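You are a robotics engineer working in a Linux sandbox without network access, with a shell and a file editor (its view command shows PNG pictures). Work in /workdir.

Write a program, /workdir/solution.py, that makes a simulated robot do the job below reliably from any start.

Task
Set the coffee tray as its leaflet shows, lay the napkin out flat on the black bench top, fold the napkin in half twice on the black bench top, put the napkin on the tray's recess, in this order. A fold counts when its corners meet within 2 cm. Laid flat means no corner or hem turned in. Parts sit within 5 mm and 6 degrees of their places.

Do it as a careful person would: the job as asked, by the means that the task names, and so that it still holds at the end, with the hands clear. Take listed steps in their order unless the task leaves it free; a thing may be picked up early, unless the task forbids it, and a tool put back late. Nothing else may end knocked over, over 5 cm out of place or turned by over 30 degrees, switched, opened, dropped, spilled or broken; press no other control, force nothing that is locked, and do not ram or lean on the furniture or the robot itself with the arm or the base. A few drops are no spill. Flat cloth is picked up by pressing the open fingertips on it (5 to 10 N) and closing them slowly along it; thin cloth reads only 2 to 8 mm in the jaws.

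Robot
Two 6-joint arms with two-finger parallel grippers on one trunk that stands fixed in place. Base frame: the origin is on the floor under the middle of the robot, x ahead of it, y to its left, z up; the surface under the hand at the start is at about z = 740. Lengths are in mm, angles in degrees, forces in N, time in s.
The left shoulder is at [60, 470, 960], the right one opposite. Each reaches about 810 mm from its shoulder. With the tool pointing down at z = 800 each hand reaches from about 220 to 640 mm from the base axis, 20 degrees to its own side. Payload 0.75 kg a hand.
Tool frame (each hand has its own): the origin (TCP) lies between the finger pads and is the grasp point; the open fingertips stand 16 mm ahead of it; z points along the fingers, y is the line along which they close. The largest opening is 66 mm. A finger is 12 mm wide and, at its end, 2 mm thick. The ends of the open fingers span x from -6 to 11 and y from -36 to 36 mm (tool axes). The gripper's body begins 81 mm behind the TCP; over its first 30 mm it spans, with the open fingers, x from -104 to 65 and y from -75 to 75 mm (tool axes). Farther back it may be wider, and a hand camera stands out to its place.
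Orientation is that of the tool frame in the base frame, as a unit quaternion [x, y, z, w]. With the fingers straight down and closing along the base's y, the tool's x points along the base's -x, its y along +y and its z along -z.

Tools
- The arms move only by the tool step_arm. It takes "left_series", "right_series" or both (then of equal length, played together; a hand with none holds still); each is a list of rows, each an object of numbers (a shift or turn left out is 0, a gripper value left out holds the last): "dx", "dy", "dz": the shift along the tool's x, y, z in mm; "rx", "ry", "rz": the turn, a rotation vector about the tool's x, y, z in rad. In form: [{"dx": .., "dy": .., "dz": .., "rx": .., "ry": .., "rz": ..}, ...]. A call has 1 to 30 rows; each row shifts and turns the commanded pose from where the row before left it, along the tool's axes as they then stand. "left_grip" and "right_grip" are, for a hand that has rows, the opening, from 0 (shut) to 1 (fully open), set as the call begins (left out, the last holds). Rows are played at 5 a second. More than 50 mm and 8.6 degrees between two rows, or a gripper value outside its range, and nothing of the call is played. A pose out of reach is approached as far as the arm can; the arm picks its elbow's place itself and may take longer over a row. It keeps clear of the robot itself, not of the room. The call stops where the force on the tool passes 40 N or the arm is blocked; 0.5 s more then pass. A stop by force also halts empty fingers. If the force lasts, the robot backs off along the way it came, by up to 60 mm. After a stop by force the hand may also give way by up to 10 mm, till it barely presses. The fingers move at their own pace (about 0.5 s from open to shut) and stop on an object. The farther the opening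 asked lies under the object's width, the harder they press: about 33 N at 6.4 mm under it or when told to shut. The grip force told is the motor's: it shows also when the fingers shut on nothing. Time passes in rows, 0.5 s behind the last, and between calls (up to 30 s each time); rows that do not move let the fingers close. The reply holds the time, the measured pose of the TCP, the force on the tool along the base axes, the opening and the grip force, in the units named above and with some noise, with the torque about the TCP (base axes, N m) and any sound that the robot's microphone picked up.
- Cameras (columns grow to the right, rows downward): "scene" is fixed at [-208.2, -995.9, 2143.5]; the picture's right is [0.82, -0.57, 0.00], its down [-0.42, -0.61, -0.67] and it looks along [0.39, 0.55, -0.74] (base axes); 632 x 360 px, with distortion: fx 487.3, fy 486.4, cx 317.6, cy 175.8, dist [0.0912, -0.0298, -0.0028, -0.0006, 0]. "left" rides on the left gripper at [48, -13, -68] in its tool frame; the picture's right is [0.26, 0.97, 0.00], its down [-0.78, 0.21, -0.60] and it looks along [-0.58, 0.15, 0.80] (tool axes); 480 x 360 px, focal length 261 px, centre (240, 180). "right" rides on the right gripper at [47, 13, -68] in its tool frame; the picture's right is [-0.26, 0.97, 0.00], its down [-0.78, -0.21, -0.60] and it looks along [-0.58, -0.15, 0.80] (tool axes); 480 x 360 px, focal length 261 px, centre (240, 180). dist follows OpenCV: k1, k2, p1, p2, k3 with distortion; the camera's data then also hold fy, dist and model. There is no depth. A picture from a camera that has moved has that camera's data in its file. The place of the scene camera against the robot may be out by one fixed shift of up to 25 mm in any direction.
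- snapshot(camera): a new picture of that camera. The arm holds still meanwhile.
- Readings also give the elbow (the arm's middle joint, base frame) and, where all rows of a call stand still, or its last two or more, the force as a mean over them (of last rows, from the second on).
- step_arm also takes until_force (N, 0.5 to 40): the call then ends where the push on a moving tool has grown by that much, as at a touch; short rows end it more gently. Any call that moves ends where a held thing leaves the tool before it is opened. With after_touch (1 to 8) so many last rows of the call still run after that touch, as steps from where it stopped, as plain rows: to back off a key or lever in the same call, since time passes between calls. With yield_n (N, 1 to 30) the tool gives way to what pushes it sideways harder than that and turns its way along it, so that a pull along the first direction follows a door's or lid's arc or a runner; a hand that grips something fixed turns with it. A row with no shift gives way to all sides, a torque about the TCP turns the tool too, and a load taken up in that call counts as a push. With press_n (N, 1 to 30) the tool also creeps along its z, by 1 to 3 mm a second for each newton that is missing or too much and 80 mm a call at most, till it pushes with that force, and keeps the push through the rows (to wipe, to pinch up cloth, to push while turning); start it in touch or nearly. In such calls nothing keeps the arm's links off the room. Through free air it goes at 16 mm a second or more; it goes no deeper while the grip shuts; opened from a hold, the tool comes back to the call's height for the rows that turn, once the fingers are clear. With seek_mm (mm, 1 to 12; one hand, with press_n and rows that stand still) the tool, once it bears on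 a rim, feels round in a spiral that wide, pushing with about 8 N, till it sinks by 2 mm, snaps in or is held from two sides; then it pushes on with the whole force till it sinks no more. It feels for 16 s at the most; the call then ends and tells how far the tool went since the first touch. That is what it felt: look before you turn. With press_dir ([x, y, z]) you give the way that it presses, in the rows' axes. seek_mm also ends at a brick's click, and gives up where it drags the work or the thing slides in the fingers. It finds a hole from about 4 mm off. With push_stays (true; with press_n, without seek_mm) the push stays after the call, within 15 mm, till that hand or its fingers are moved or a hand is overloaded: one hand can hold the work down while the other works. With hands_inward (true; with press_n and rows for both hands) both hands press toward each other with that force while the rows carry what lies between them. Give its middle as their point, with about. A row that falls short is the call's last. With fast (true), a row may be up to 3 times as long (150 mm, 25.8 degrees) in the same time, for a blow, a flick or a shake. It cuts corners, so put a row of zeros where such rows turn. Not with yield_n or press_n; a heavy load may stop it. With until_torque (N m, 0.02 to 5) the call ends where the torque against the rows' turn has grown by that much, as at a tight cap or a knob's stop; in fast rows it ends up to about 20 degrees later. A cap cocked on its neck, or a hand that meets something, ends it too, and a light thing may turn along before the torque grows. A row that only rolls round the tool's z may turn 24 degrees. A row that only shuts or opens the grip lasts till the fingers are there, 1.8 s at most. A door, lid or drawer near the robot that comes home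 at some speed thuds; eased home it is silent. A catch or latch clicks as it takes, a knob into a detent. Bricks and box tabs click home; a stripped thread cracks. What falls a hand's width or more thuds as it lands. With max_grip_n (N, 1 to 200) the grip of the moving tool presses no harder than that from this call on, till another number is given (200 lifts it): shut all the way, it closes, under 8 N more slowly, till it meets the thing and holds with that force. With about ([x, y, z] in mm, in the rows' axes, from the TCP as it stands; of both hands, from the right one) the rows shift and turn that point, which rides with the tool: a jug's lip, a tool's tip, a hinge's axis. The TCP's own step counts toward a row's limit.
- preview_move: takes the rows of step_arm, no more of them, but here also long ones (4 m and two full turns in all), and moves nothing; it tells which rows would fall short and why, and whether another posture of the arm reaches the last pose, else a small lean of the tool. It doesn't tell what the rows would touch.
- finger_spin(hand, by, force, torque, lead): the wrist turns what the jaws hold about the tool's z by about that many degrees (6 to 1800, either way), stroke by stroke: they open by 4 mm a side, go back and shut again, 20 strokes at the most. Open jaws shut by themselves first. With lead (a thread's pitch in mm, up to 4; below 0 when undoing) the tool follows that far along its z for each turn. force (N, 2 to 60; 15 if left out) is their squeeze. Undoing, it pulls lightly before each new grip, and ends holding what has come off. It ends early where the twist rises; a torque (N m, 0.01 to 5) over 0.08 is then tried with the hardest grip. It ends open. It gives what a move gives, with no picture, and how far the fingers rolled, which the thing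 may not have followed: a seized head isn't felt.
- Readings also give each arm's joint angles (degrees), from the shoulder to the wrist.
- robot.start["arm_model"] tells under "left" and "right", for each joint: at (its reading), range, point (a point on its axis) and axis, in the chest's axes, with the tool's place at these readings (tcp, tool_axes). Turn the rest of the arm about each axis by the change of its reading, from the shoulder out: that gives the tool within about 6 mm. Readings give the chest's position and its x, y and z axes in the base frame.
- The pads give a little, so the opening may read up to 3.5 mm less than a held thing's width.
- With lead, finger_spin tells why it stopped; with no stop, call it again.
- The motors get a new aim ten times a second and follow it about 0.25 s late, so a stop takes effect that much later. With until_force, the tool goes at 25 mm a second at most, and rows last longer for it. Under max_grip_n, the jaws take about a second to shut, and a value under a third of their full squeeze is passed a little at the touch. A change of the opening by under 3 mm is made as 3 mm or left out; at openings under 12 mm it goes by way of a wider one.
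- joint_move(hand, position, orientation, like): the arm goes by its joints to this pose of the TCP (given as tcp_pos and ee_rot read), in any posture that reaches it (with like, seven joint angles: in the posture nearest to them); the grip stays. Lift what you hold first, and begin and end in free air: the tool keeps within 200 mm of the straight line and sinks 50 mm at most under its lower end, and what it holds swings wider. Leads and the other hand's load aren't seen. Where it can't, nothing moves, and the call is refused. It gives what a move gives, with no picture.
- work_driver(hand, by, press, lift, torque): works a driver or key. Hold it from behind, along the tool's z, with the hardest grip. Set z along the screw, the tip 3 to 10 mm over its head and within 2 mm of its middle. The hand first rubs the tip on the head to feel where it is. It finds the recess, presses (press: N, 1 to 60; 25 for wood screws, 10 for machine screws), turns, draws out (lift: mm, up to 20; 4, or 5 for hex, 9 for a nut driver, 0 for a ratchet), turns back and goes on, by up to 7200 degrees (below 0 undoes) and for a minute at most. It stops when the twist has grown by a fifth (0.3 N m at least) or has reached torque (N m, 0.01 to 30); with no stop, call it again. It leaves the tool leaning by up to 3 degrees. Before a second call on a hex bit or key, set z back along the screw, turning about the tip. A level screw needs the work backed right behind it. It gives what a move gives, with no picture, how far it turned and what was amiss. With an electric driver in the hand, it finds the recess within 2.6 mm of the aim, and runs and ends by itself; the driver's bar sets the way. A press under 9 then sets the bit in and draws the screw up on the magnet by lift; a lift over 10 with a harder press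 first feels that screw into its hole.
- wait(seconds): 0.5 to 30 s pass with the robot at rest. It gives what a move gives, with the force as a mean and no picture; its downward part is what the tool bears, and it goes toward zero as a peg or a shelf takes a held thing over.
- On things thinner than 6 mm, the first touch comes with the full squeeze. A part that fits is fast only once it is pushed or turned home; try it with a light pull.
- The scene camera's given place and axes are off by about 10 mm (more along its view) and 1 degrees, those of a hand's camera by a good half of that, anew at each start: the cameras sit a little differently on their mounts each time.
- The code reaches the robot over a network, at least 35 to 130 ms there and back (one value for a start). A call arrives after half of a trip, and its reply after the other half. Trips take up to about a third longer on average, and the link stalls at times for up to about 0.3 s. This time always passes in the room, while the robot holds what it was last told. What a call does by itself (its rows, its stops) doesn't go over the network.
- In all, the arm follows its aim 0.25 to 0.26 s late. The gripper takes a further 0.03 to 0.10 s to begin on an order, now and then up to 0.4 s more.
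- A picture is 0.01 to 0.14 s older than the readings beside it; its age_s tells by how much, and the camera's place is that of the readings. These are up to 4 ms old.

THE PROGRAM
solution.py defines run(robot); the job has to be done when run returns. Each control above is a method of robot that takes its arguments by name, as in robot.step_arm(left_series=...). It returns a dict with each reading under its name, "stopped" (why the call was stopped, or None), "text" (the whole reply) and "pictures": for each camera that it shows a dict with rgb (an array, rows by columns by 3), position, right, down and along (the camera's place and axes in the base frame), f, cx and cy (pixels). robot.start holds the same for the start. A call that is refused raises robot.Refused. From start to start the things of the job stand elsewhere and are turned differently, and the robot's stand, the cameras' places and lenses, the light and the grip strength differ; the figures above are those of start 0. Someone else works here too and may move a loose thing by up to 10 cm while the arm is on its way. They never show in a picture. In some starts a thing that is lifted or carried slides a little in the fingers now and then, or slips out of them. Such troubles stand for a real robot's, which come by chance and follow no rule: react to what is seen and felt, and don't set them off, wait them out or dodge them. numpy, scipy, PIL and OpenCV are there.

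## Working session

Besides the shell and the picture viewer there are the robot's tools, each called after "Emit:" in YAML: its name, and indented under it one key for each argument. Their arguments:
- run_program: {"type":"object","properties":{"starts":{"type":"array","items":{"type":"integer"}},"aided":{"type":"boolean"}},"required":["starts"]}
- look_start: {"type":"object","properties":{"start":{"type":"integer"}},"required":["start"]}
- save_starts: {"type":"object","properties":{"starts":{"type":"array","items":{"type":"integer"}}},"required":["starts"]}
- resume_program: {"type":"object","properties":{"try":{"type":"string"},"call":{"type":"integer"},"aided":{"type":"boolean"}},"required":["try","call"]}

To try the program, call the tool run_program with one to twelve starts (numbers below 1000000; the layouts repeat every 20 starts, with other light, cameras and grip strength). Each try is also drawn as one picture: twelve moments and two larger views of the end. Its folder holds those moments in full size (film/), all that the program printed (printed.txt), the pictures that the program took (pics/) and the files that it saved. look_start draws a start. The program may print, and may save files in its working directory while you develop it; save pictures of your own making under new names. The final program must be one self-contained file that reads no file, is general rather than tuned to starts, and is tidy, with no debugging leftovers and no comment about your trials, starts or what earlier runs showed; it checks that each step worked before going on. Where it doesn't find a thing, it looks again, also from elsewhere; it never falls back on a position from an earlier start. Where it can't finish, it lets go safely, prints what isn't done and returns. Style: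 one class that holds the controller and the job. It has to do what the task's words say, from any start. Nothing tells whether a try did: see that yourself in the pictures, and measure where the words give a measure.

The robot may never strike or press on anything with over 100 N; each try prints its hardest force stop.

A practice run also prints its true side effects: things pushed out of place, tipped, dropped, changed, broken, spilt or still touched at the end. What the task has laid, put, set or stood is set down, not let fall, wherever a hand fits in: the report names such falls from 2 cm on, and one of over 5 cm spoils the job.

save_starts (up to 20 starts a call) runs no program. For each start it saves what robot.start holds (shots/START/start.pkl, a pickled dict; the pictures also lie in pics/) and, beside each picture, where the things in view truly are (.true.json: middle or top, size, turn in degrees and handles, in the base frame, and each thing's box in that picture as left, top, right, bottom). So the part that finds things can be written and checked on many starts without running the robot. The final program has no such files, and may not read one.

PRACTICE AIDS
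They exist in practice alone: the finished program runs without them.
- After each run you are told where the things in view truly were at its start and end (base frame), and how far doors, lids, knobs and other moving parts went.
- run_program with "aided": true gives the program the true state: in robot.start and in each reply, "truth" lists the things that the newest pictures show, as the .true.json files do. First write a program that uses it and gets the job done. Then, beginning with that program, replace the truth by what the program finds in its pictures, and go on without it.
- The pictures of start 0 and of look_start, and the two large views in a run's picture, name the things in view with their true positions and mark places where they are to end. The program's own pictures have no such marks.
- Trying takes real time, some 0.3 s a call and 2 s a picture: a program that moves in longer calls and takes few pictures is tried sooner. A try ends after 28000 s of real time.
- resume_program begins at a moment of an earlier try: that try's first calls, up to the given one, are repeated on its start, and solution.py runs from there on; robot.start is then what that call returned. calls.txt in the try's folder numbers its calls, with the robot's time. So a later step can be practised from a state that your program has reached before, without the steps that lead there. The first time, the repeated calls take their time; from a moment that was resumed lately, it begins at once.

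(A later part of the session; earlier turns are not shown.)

View /tmp/m.png

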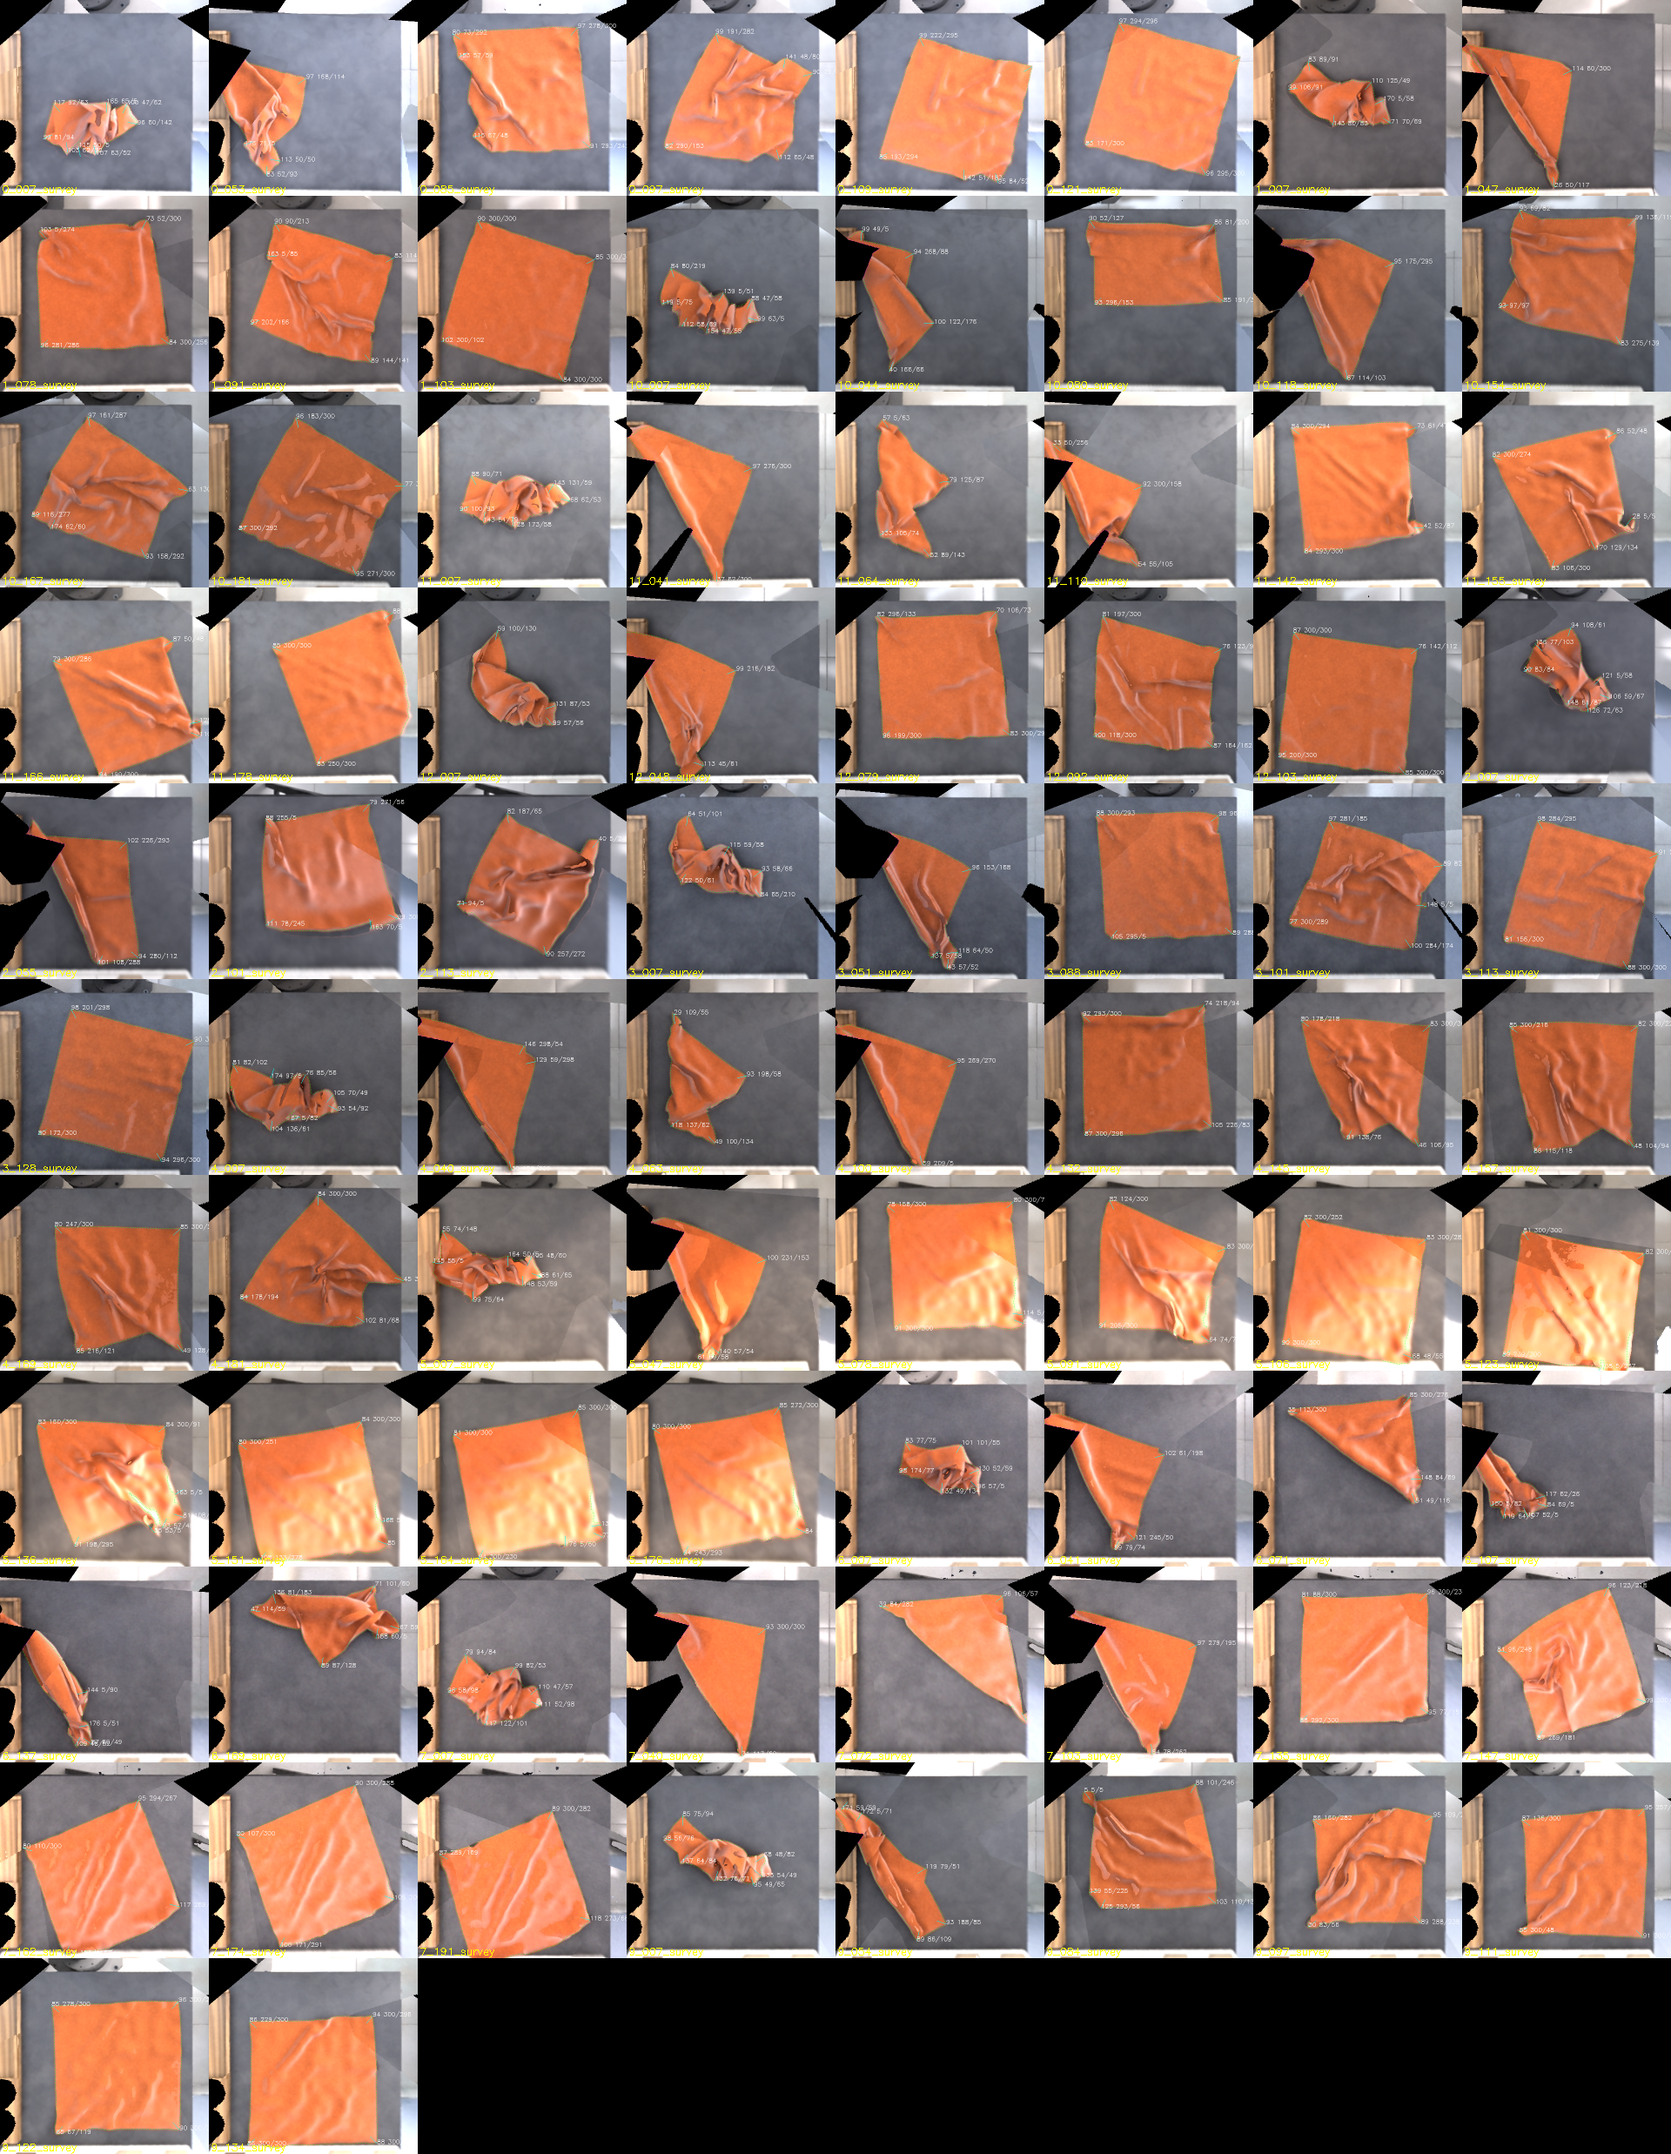

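```bash
cd /workdir; ls runs/115_start7/pics | grep left.png | tr '\n' ' '; echo; ls runs/115_start5/pics | grep left.png | tr '\n' ' '; echo; ls runs/115_start11/pics | grep left.png | tr '\n' ' '; echo; ls runs/115_start4/pics | grep left.png | tr '\n' ' '; ls runs/115_start7/film
```

```text
000_left.png 006_left.png 008_left.png 049_left.png 051_left.png 053_left.png 089_left.png 091_left.png 126_left.png 128_left.png 130_left.png 162_left.png 164_left.png 176_left.png 178_left.png 192_left.png 194_left.png 205_left.png 207_left.png 221_left.png 224_left.png 226_left.png 
000_left.png 006_left.png 008_left.png 057_left.png 059_left.png 062_left.png 095_left.png 097_left.png 110_left.png 113_left.png 128_left.png 130_left.png 145_left.png 147_left.png 149_left.png 162_left.png 164_left.png 178_left.png 181_left.png 193_left.png 195_left.png 206_left.png 208_left.png 
000_left.png 006_left.png 008_left.png 050_left.png 052_left.png 055_left.png 079_left.png 082_left.png 134_left.png 136_left.png 139_left.png 170_left.png 172_left.png 184_left.png 187_left.png 196_left.png 199_left.png 209_left.png 212_left.png 
000_left.png 006_left.png 008_left.png 050_left.png 052_left.png 055_left.png 079_left.png 082_left.png 124_left.png 126_left.png 128_left.png 160_left.png 162_left.png 175_left.png 177_left.png 188_left.png 190_left.png 201_left.png 203_left.png 215_left.png 217_left.png 00_0s.png
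01_20s.png
02_53s.png
03_70s.png
04_94s.png
05_112s.png
06_142s.png
07_175s.png
08_218s.png
09_256s.png
10_317s.png
11_363s.png
```

```bash
cd /workdir; python3 - <<'E'
import cv2,numpy as np
L=[('7','162'),('7','164'),('7','207'),('5','128'),('5','130'),('5','195'),('11','170'),('11','172'),('11','187'),('4','160'),('4','177'),('4','203')]
ims=[]
for s,n in L:
    im=cv2.imread(f'runs/115_start{s}/pics/{n}_left.png'); im=cv2.resize(im,None,fx=1.33,fy=1.33,interpolation=cv2.INTER_CUBIC); cv2.putText(im,s+' '+n,(5,20),0,0.7,(0,255,255),2); ims.append(im)
cv2.imwrite('/tmp/m.png',np.vstack([np.hstack(ims[i:i+3]) for i in range(0,12,3)]))
E
```

```text
(no output)
```

View /tmp/m.png

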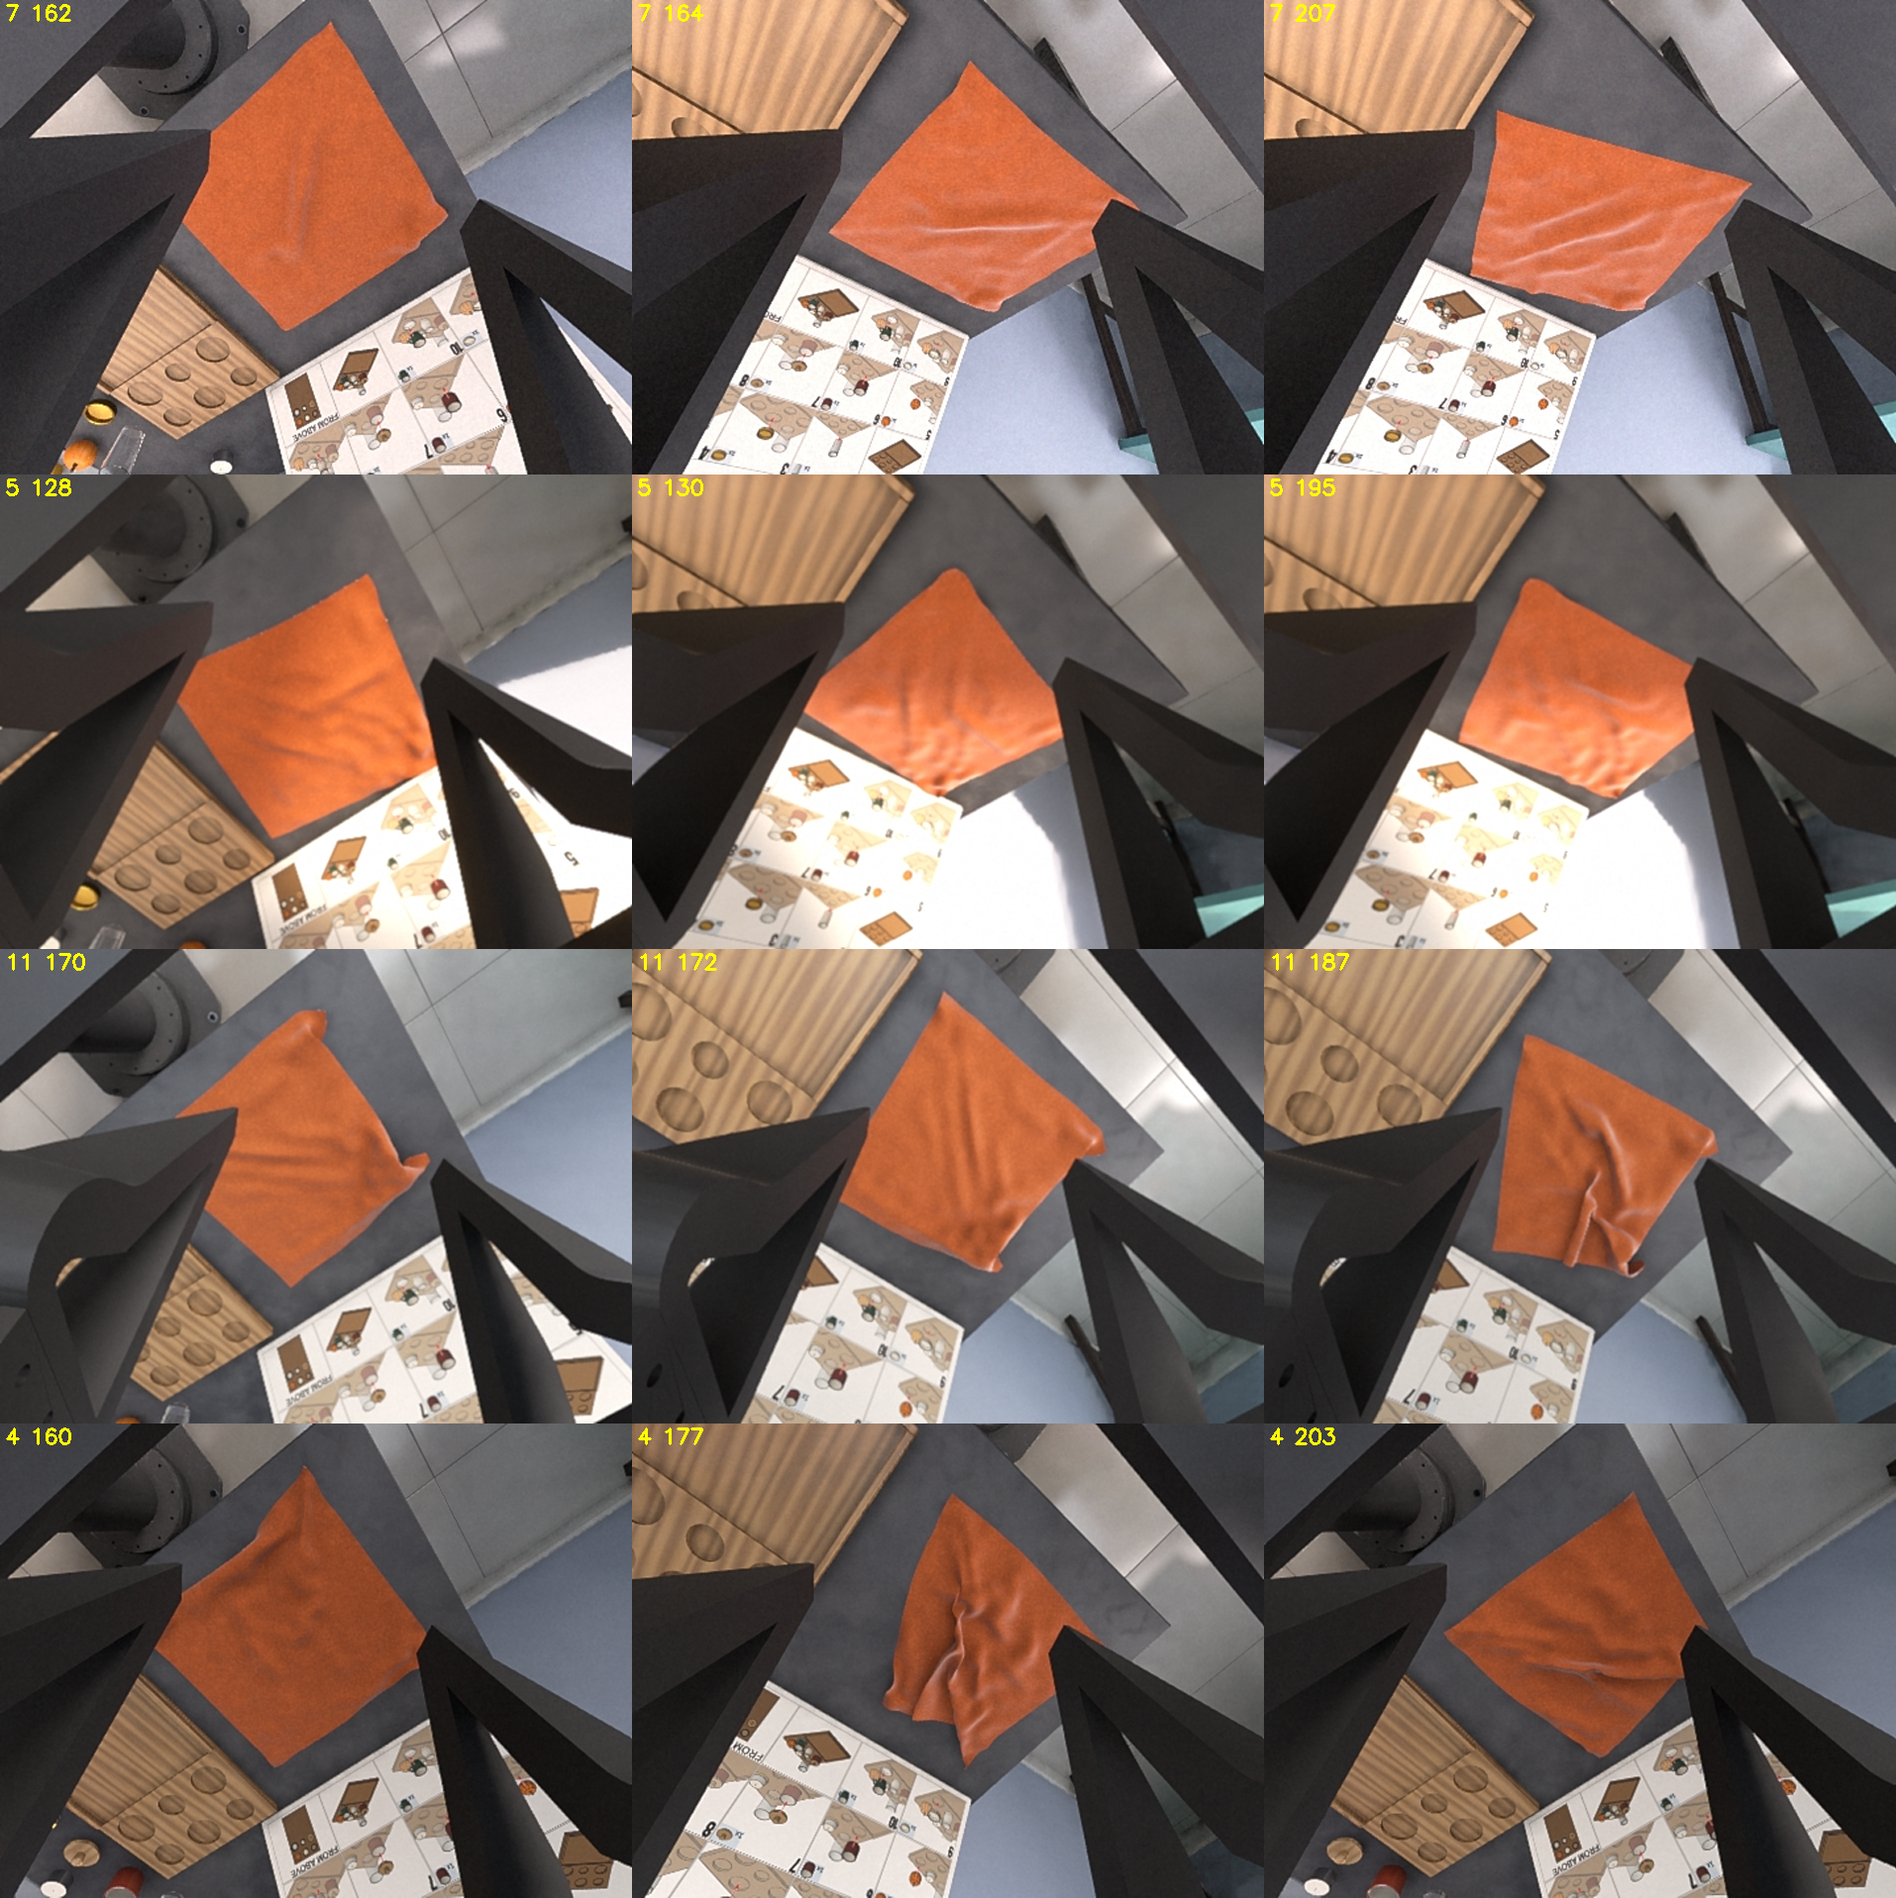

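```bash
cd /workdir; python3 - <<'E'
import cv2,numpy as np
ims=[]
for n in ('078','106','151','164'):
    im=cv2.imread(f'runs/115_start5/map_{n}_survey.png')[250:,250:]; ims.append(cv2.resize(im,None,fx=2,fy=2,interpolation=cv2.INTER_NEAREST))
top=np.hstack(ims)
b=[]
for n in ('095','097','193','195'):
    im=cv2.imread(f'runs/115_start5/pics/{n}_left.png')[130:300,200:400]; b.append(cv2.resize(im,(top.shape[1]//4,int(170*top.shape[1]/4/200)),interpolation=cv2.INTER_NEAREST))
cv2.imwrite('/tmp/m.png',np.vstack([top,np.hstack(b)]))
E
cat src/05_helpers.py src/10_arm.py | head -340
```

```text
def turn(axis, degrees):
    """Rotation matrix about the x, y or z axis."""
    c, s = np.cos(np.radians(degrees)), np.sin(np.radians(degrees))
    if axis == "x":
        return np.array([[1, 0, 0], [0, c, -s], [0, s, c]])
    if axis == "y":
        return np.array([[c, 0, s], [0, 1, 0], [-s, 0, c]])
    return np.array([[c, -s, 0], [s, c, 0], [0, 0, 1]])


def spin(vector):
    """Rotation matrix of a rotation vector in degrees."""
    return cv2.Rodrigues(np.radians(np.asarray(vector, float)))[0]


def spin_vector(matrix):
    return np.degrees(Rotation.from_matrix(matrix).as_rotvec())


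def tool_axes(heading, tilt=0.0):
    """Tool orientation whose camera looks toward `heading`; a positive tilt leans the fingers that way."""
    return turn("z", heading) @ turn("y", 180.0 - tilt)


def wrap(degrees, period=360.0):
    return (degrees + period / 2) % period - period / 2


def bearing(vector):
    return np.degrees(np.arctan2(vector[1], vector[0]))


def direction(degrees):
    """Level unit vector (or vectors) at the given bearing."""
    a = np.radians(degrees)
    return np.stack([np.cos(a), np.sin(a), np.zeros_like(a)], -1)


def length(vectors):
    return np.linalg.norm(vectors, axis=-1)


def unit(vectors):
    return vectors / np.maximum(length(vectors), 1e-9)[..., None]


def at_height(point, z):
    return np.array([point[0], point[1], z], float)


def at_height_all(points, z):
    return points * [1, 1, 0] + z * UP


def box_corners(low, high):
    return np.array(np.meshgrid(*zip(low, high), indexing="ij"), float).reshape(3, -1).T


def sample(image, pixels, outside=0.0):
    """Bilinear samples of an image at an array of (column, row) positions."""
    flat = np.clip(pixels, -1e4, 1e4).reshape(-1, pixels.shape[-2], 2).astype(np.float32)
    values = cv2.remap(image, flat, None, cv2.INTER_LINEAR, borderValue=(outside,) * 4)
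    return values.reshape(pixels.shape[:-1] + image.shape[2:])


class CoffeeTrayJob:
    """Controller of the two arms, and the job that it does."""

    class Trouble(Exception):
        """A step that cannot be finished."""

    def __init__(self, robot):
        self.robot = robot
        self.reading, self.gap, self.command, self.mount = {}, {}, {}, {}
        self.note(robot.start)
        for hand in SIDE:
            position, axes = self.command[hand] = self.reading[hand]
            eye, eye_axes = self.given_pose(robot.start["pictures"][hand])
            self.mount[hand] = axes.T @ (eye - position), axes.T @ eye_axes
        self.estimate = np.zeros(37)
        self.sightings = []
        self.trace = [] #DEV
        self.covariance = np.eye(34) #DEV
        self.parts, self.heading, self.twist, self.skins = {}, {}, {}, {}
        self.done = []
        self.friction = {hand: np.zeros((2, 6)) for hand in SIDE}
        self.adrift = set()
        self.caught = False

    # ---------------------------------------------------------------- kinematics

    @staticmethod
    def shoulder(hand):
        return np.array([60.0, -470.0 * SIDE[hand], 960.0])

    def forward(self, hand, q):
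        """Tool pose of the ideal arm."""
        side = SIDE[hand]
        axes = turn("z", side * q[0]) @ turn("y", q[1])
        position = self.shoulder(hand) + axes @ [ELBOW_OFFSET, 0.0, UPPER_ARM]
        axes = axes @ turn("y", q[2])
        position = position + FOREARM * axes[:, 2]
        axes = axes @ turn("z", side * q[3]) @ turn("y", q[4]) @ turn("z", side * q[5])
        return position + HAND * axes[:, 2], axes

    def inverse(self, hand, position, axes):
        """Joint angles of the ideal arm, elbow up; a pose out of reach gives the stretched arm."""
        side, upper = SIDE[hand], np.hypot(ELBOW_OFFSET, UPPER_ARM)
        wrist = position - HAND * axes[:, 2] - self.shoulder(hand)
        bend = np.arccos(np.clip((wrist @ wrist - upper ** 2 - FOREARM ** 2) / (2 * upper * FOREARM), -1, 1))
        crook = np.arctan2(ELBOW_OFFSET, UPPER_ARM)
        lean = np.arctan2(np.hypot(*wrist[:2]), wrist[2])
        lean -= np.arctan2(FOREARM * np.sin(bend), upper + FOREARM * np.cos(bend))
        swing = np.arctan2(wrist[1], wrist[0])
        m = (turn("z", np.degrees(swing)) @ turn("y", np.degrees(lean + bend))).T @ axes
        return np.degrees([side * swing, lean - crook, bend + crook, side * np.arctan2(m[1, 2], m[0, 2]),
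                           np.arccos(np.clip(m[2, 2], -1, 1)), side * np.arctan2(m[2, 1], -m[2, 0])])

    def true_pose(self, hand, q, errors=None):
        """Where the tool really is when the joints read q."""
        errors = self.estimate[ERRORS[hand]] if errors is None else errors
        position, axes = self.forward(hand, q + errors[:6])
        lean, base = spin([errors[9], errors[10], 0.0]), self.shoulder(hand)
        return base + errors[6:9] + lean @ (position - base), lean @ axes

    def joints_for(self, hand, position, axes):
        """The joint readings at which the tool really has this pose."""
        errors = self.estimate[ERRORS[hand]]
        lean, base = spin([errors[9], errors[10], 0.0]), self.shoulder(hand)
        return self.inverse(hand, base + lean.T @ (position - base - errors[6:9]), lean.T @ axes) - errors[:6]

    def reaches(self, hand, position, axes, margin=0.0):
        """Whether the joints allow this pose, with the gripper clear of the robot's stand."""
        q = self.joints_for(hand, position, axes)
        x, _, z = self.forward(hand, q)[0] - 100 * axes[:, 2]
        clear = z > 1000 or x > STAND_X - 0.45 * max(z - 857, 0)
        return bool(clear and np.all(q > JOINT_LOW + margin) and np.all(q < JOINT_HIGH - margin))

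    def joints(self, hand):
        return self.inverse(hand, *self.reading[hand])

    def pose(self, hand):
        return self.true_pose(hand, self.joints(hand))

    def camera_on_tool(self, hand, errors=None):
        errors = self.estimate[ERRORS[hand]] if errors is None else errors
        return self.mount[hand][0] + errors[11:14], spin(errors[14:17]) @ self.mount[hand][1]

    # ---------------------------------------------------------------- motion

    def note(self, reply):
        for hand in SIDE:
            axes = Rotation.from_quat(reply[hand + "_ee_rot"]).as_matrix()
            self.reading[hand] = np.array(reply[hand + "_tcp_pos"], float), axes
            self.gap[hand] = reply[hand + "_finger_gap"]
        self.reply = reply

    def dead_band(self, hand, q):
        """Middle and half width of the range in which a joint's command may lie off its angle at rest."""
        upper, fore, tool = np.sin(np.radians([q[1] + 11.3, q[1] + q[2], q[1] + q[2] + q[4]]))
        weight = 6.2 * upper + 3.6 * fore + 0.65 * tool + 0.12  # rough torque at the shoulder, N m
        low, high = self.friction[hand]
        half = np.array([0.1, 0.45 + 0.05 * weight, 0.3, 0.15, 0.2, 0.2])
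        return (np.array([0.0, -0.1 - 0.15 * weight, -0.25, 0.0, 0.0, 0.0]) + (high + low) / 2,
                np.maximum(half + (high - low) / 2, 0.4 * half))

    def play(self, aims, gap=None, step=48.0, **options):
        """Sends each hand in `aims` through its commanded joint angles; tells whether no stop came."""
        rows, poses = {hand: [] for hand in aims}, {hand: [self.command[hand]] for hand in aims}
        for postures in zip(*aims.values()):
            moves = []
            for hand, q in zip(aims, postures):
                (position, axes), (goal, goal_axes) = poses[hand][-1], self.forward(hand, q)
                moves.append((goal - position, spin_vector(axes.T @ goal_axes)))
            count = int(max(max(1, np.ceil(length(a) / step), np.ceil(length(b) / 8.4)) for a, b in moves))
            for hand, (shift, rotation) in zip(aims, moves):
                for _ in range(count):
                    position, axes = poses[hand][-1]
                    values = np.r_[axes.T @ shift, np.radians(rotation)] / count
                    rows[hand].append(dict(zip(("dx", "dy", "dz", "rx", "ry", "rz"), values.tolist())))
                    poses[hand].append((position + shift / count, axes @ spin(rotation / count)))
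        if gap is not None:
            options.update({hand + "_grip": float(np.clip(gap / OPENING, 0, 1)) for hand in aims})
        for first in range(0, max(map(len, rows.values())), 30):
            series = {hand + "_series": rows[hand][first:first + 30] for hand in aims}
            self.note(self.robot.step_arm(**series, **options))
            if self.reply["stopped"] or any("out of reach" in key for key in self.reply):
                self.command.update({hand: self.reading[hand] for hand in aims})
                self.adrift.update(aims)
                self.log("STOPPED", self.reply["stopped"], [v for k, v in self.reply.items() if "out of reach" in k]) #DEV
                return False
            self.command.update({hand: poses[hand][:first + 31][-1] for hand in aims})
        return True

    def give(self, hand, q, force):
        """Angles by which the soft joints must be led for the fingertips to exert this force."""
        poses = [self.forward(hand, q + 0.01 * e) for e in np.vstack([np.zeros(6), np.eye(6)])]
        tips = np.array([position + axes @ TIP for position, axes in poses])
        return COMPLIANCE * ((tips[1:] - tips[0]) @ force) / np.radians(0.01) / 1000

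    def follow(self, paths, rest=0, **options):
        """Moves each hand through the joint angles of its path, leading each joint by its friction.

        `rest` more rows let the arm come to a stand, and the friction is learnt from where it does.
        """
        aims, ways = {hand: [] for hand in paths}, {}
        for hand, path in paths.items():
            if hand in self.adrift and self.tip(hand)[2] > RIM_Z + 60:
                self.take_posture(hand, self.joints(hand))
            first = before = self.joints(hand)
            middle, half = self.dead_band(hand, before)
            drag = np.clip((self.inverse(hand, *self.command[hand]) - before - middle) / half, -1, 1)
            for q in path + path[-1:] * rest:
                middle, half = self.dead_band(hand, q)
                drag = np.clip(drag + (q - before) / 0.12, -1, 1)
                aims[hand].append(q + middle + half * drag)
                before = q
            ways[hand] = np.where((before - first) * drag > 1.0, np.trunc(drag), 0)
        if not self.play(aims, **options):
            return False
        for hand, way in ways.items():
            if rest and hand not in self.adrift and self.tip(hand)[2] > BENCH_Z + 10:
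                short = np.clip(paths[hand][-1] - self.joints(hand), -0.6, 0.6)
                self.friction[hand] += 0.3 * short * np.array([way < 0, way > 0])
        return True

    def bear_down(self, hand, force, floor, tries=5):
        """Leads the fingertips down until they press with this force; `floor` is where they should touch."""
        felt = self.reply[hand + "_ft_force"][2] - FREE_FORCE
        for _ in range(tries):
            q, (position, axes) = self.joints(hand), self.pose(hand)
            air = np.clip(self.tip(hand)[2] - floor, 0, 8) if felt < 2.5 else 0.0
            lead = self.joints_for(hand, position - air * UP, axes) - q + self.give(hand, q, (felt - force) * UP)
            aim = self.inverse(hand, *self.command[hand]) + lead
            if not self.play({hand: [aim, aim, aim]}):
                return False
            felt = self.reply.get(hand + "_mean force", self.reply[hand + "_ft_force"])[2] - FREE_FORCE
            if felt > force - 1.5:
                return True
        return False

    def straight(self, hand, start, goal, step):
        """Joint angles along the straight line between two tool poses."""
        rotation = spin_vector(start[1].T @ goal[1])
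        count = int(max(1, np.ceil(length(goal[0] - start[0]) / step), np.ceil(length(rotation) / 7.0)))
        return [self.joints_for(hand, start[0] + (goal[0] - start[0]) * t, start[1] @ spin(rotation * t))
                for t in np.arange(1, count + 1) / count]

    def sweep(self, hand, start, goal, step=38.0):
        """Joint angles evenly spaced between two postures."""
        ways = [self.forward(hand, start + (goal - start) * t) for t in np.linspace(0, 1, 5)]
        travel = sum(length(b[0] - a[0]) for a, b in zip(ways, ways[1:]))
        turning = sum(length(spin_vector(a[1].T @ b[1])) for a, b in zip(ways, ways[1:]))
        count = int(max(1, np.ceil(travel / step), np.ceil(turning / 7.2)))
        return [start + (goal - start) * t for t in np.arange(1, count + 1) / count]

    def line_to(self, hand, position, axes=None, step=25.0, **options):
        start = self.pose(hand)
        goal = np.asarray(position, float), start[1] if axes is None else axes
        return self.follow({hand: self.straight(hand, start, goal, step)}, **options)

    def swing_to(self, hand, position, axes, **options):
        """Takes an empty hand to a pose by its joints, arching over what stands in the way."""
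        start, goal = self.joints(hand), self.joints_for(hand, np.asarray(position, float), axes)
        path = self.sweep(hand, start, goal)
        share = np.arange(1, len(path) + 1) / len(path)

        def room(q):
            pose = self.true_pose(hand, q)
            return min(self.clearance(*pose, OPENING), self.room_beside(hand, *pose))

        least = min(25.0, room(start) - 2, room(goal) - 2)
        arches = [list(path - np.outer(np.sqrt(4 * share * (1 - share)), [0, arch, 0, 0, 0, 0])) for arch in range(0, 31, 5)]
        clear = next((arch for arch in arches if all(room(q) > least for q in arch)), None)
        if not clear: self.log("NO ARCH", hand, [round(min(map(room, arch))) for arch in arches], round(least)) #DEV
        return self.follow({hand: clear or max(arches, key=lambda arch: min(map(room, arch)))}, **options)

    def set_gap(self, hand, gap, **options):
        return self.play({hand: [self.inverse(hand, *self.command[hand])]}, gap=gap, **options)

    def take_posture(self, hand, q):
        """Commands joint angles outright, which also makes the commanded pose known after a stop."""
        position, axes = self.forward(hand, q + self.dead_band(hand, q)[0])
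        try:
            self.note(self.robot.joint_move(hand=hand, position=position.tolist(), like=np.insert(q, 2, 0).tolist(),
                                            orientation=Rotation.from_matrix(axes).as_quat().tolist()))
            self.command[hand] = self.reading[hand] if self.reply["stopped"] else (position, axes)
            self.adrift.discard(hand)
            return not self.reply["stopped"]
        except self.robot.Refused as refusal:
            self.log("REFUSED", refusal) #DEV
            return False

    def settle(self, hand, position, axes, point=np.zeros(3), within=(0.8, 1.5, 1.0), tries=6):
        """Works a point of the tool onto its place against the joints' friction.

        `within` holds the level distance, the height and the angle that may remain.
        """
        scale, boldness, step = np.repeat(within, (2, 1, 3)), np.full(6, 0.7), np.zeros(6)

        def miss(q):
            now, now_axes = self.true_pose(hand, q)
            return np.r_[now + now_axes @ point - position - axes @ point, spin_vector(now_axes @ axes.T)] / scale

        for attempt in range(tries + 1):
            q = self.joints(hand)
            left = miss(q)
            self.trace.append(left * scale) #DEV
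            if max(length(left[:2]), abs(left[2]), length(left[3:])) < 1:
                return True
            slopes = np.array([miss(q + 0.01 * e) - left for e in np.eye(6)]).T / 0.01
            before, step = step, -np.linalg.solve(slopes.T @ slopes + np.diag([1, 8, 3, 1, 1, 1]), slopes.T @ left)
            boldness[step * before < -0.01] *= 0.6
            aim = self.inverse(hand, *self.command[hand])
            middle, half = self.dead_band(hand, q)
            slack = np.maximum(half - np.sign(step) * (aim - q - middle), 0) * (np.abs(step) > 0.25 * half)
            if attempt == tries or not self.play({hand: [aim + step + boldness * np.sign(step) * slack] * 4}):
                return False

    def park(self, hand):
        position = np.array([270.0, -440.0 * SIDE[hand], 1020.0])
        for _ in range(3):
            if length(self.pose(hand)[0] - position) < 40 or self.swing_to(hand, position, tool_axes(0)):
                return
            self.line_to(hand, self.pose(hand)[0] + [0, -70 * SIDE[hand], 20])

    def use(self, hand):
        """Gives one hand the whole bench."""
        self.park(OTHER[hand])
```

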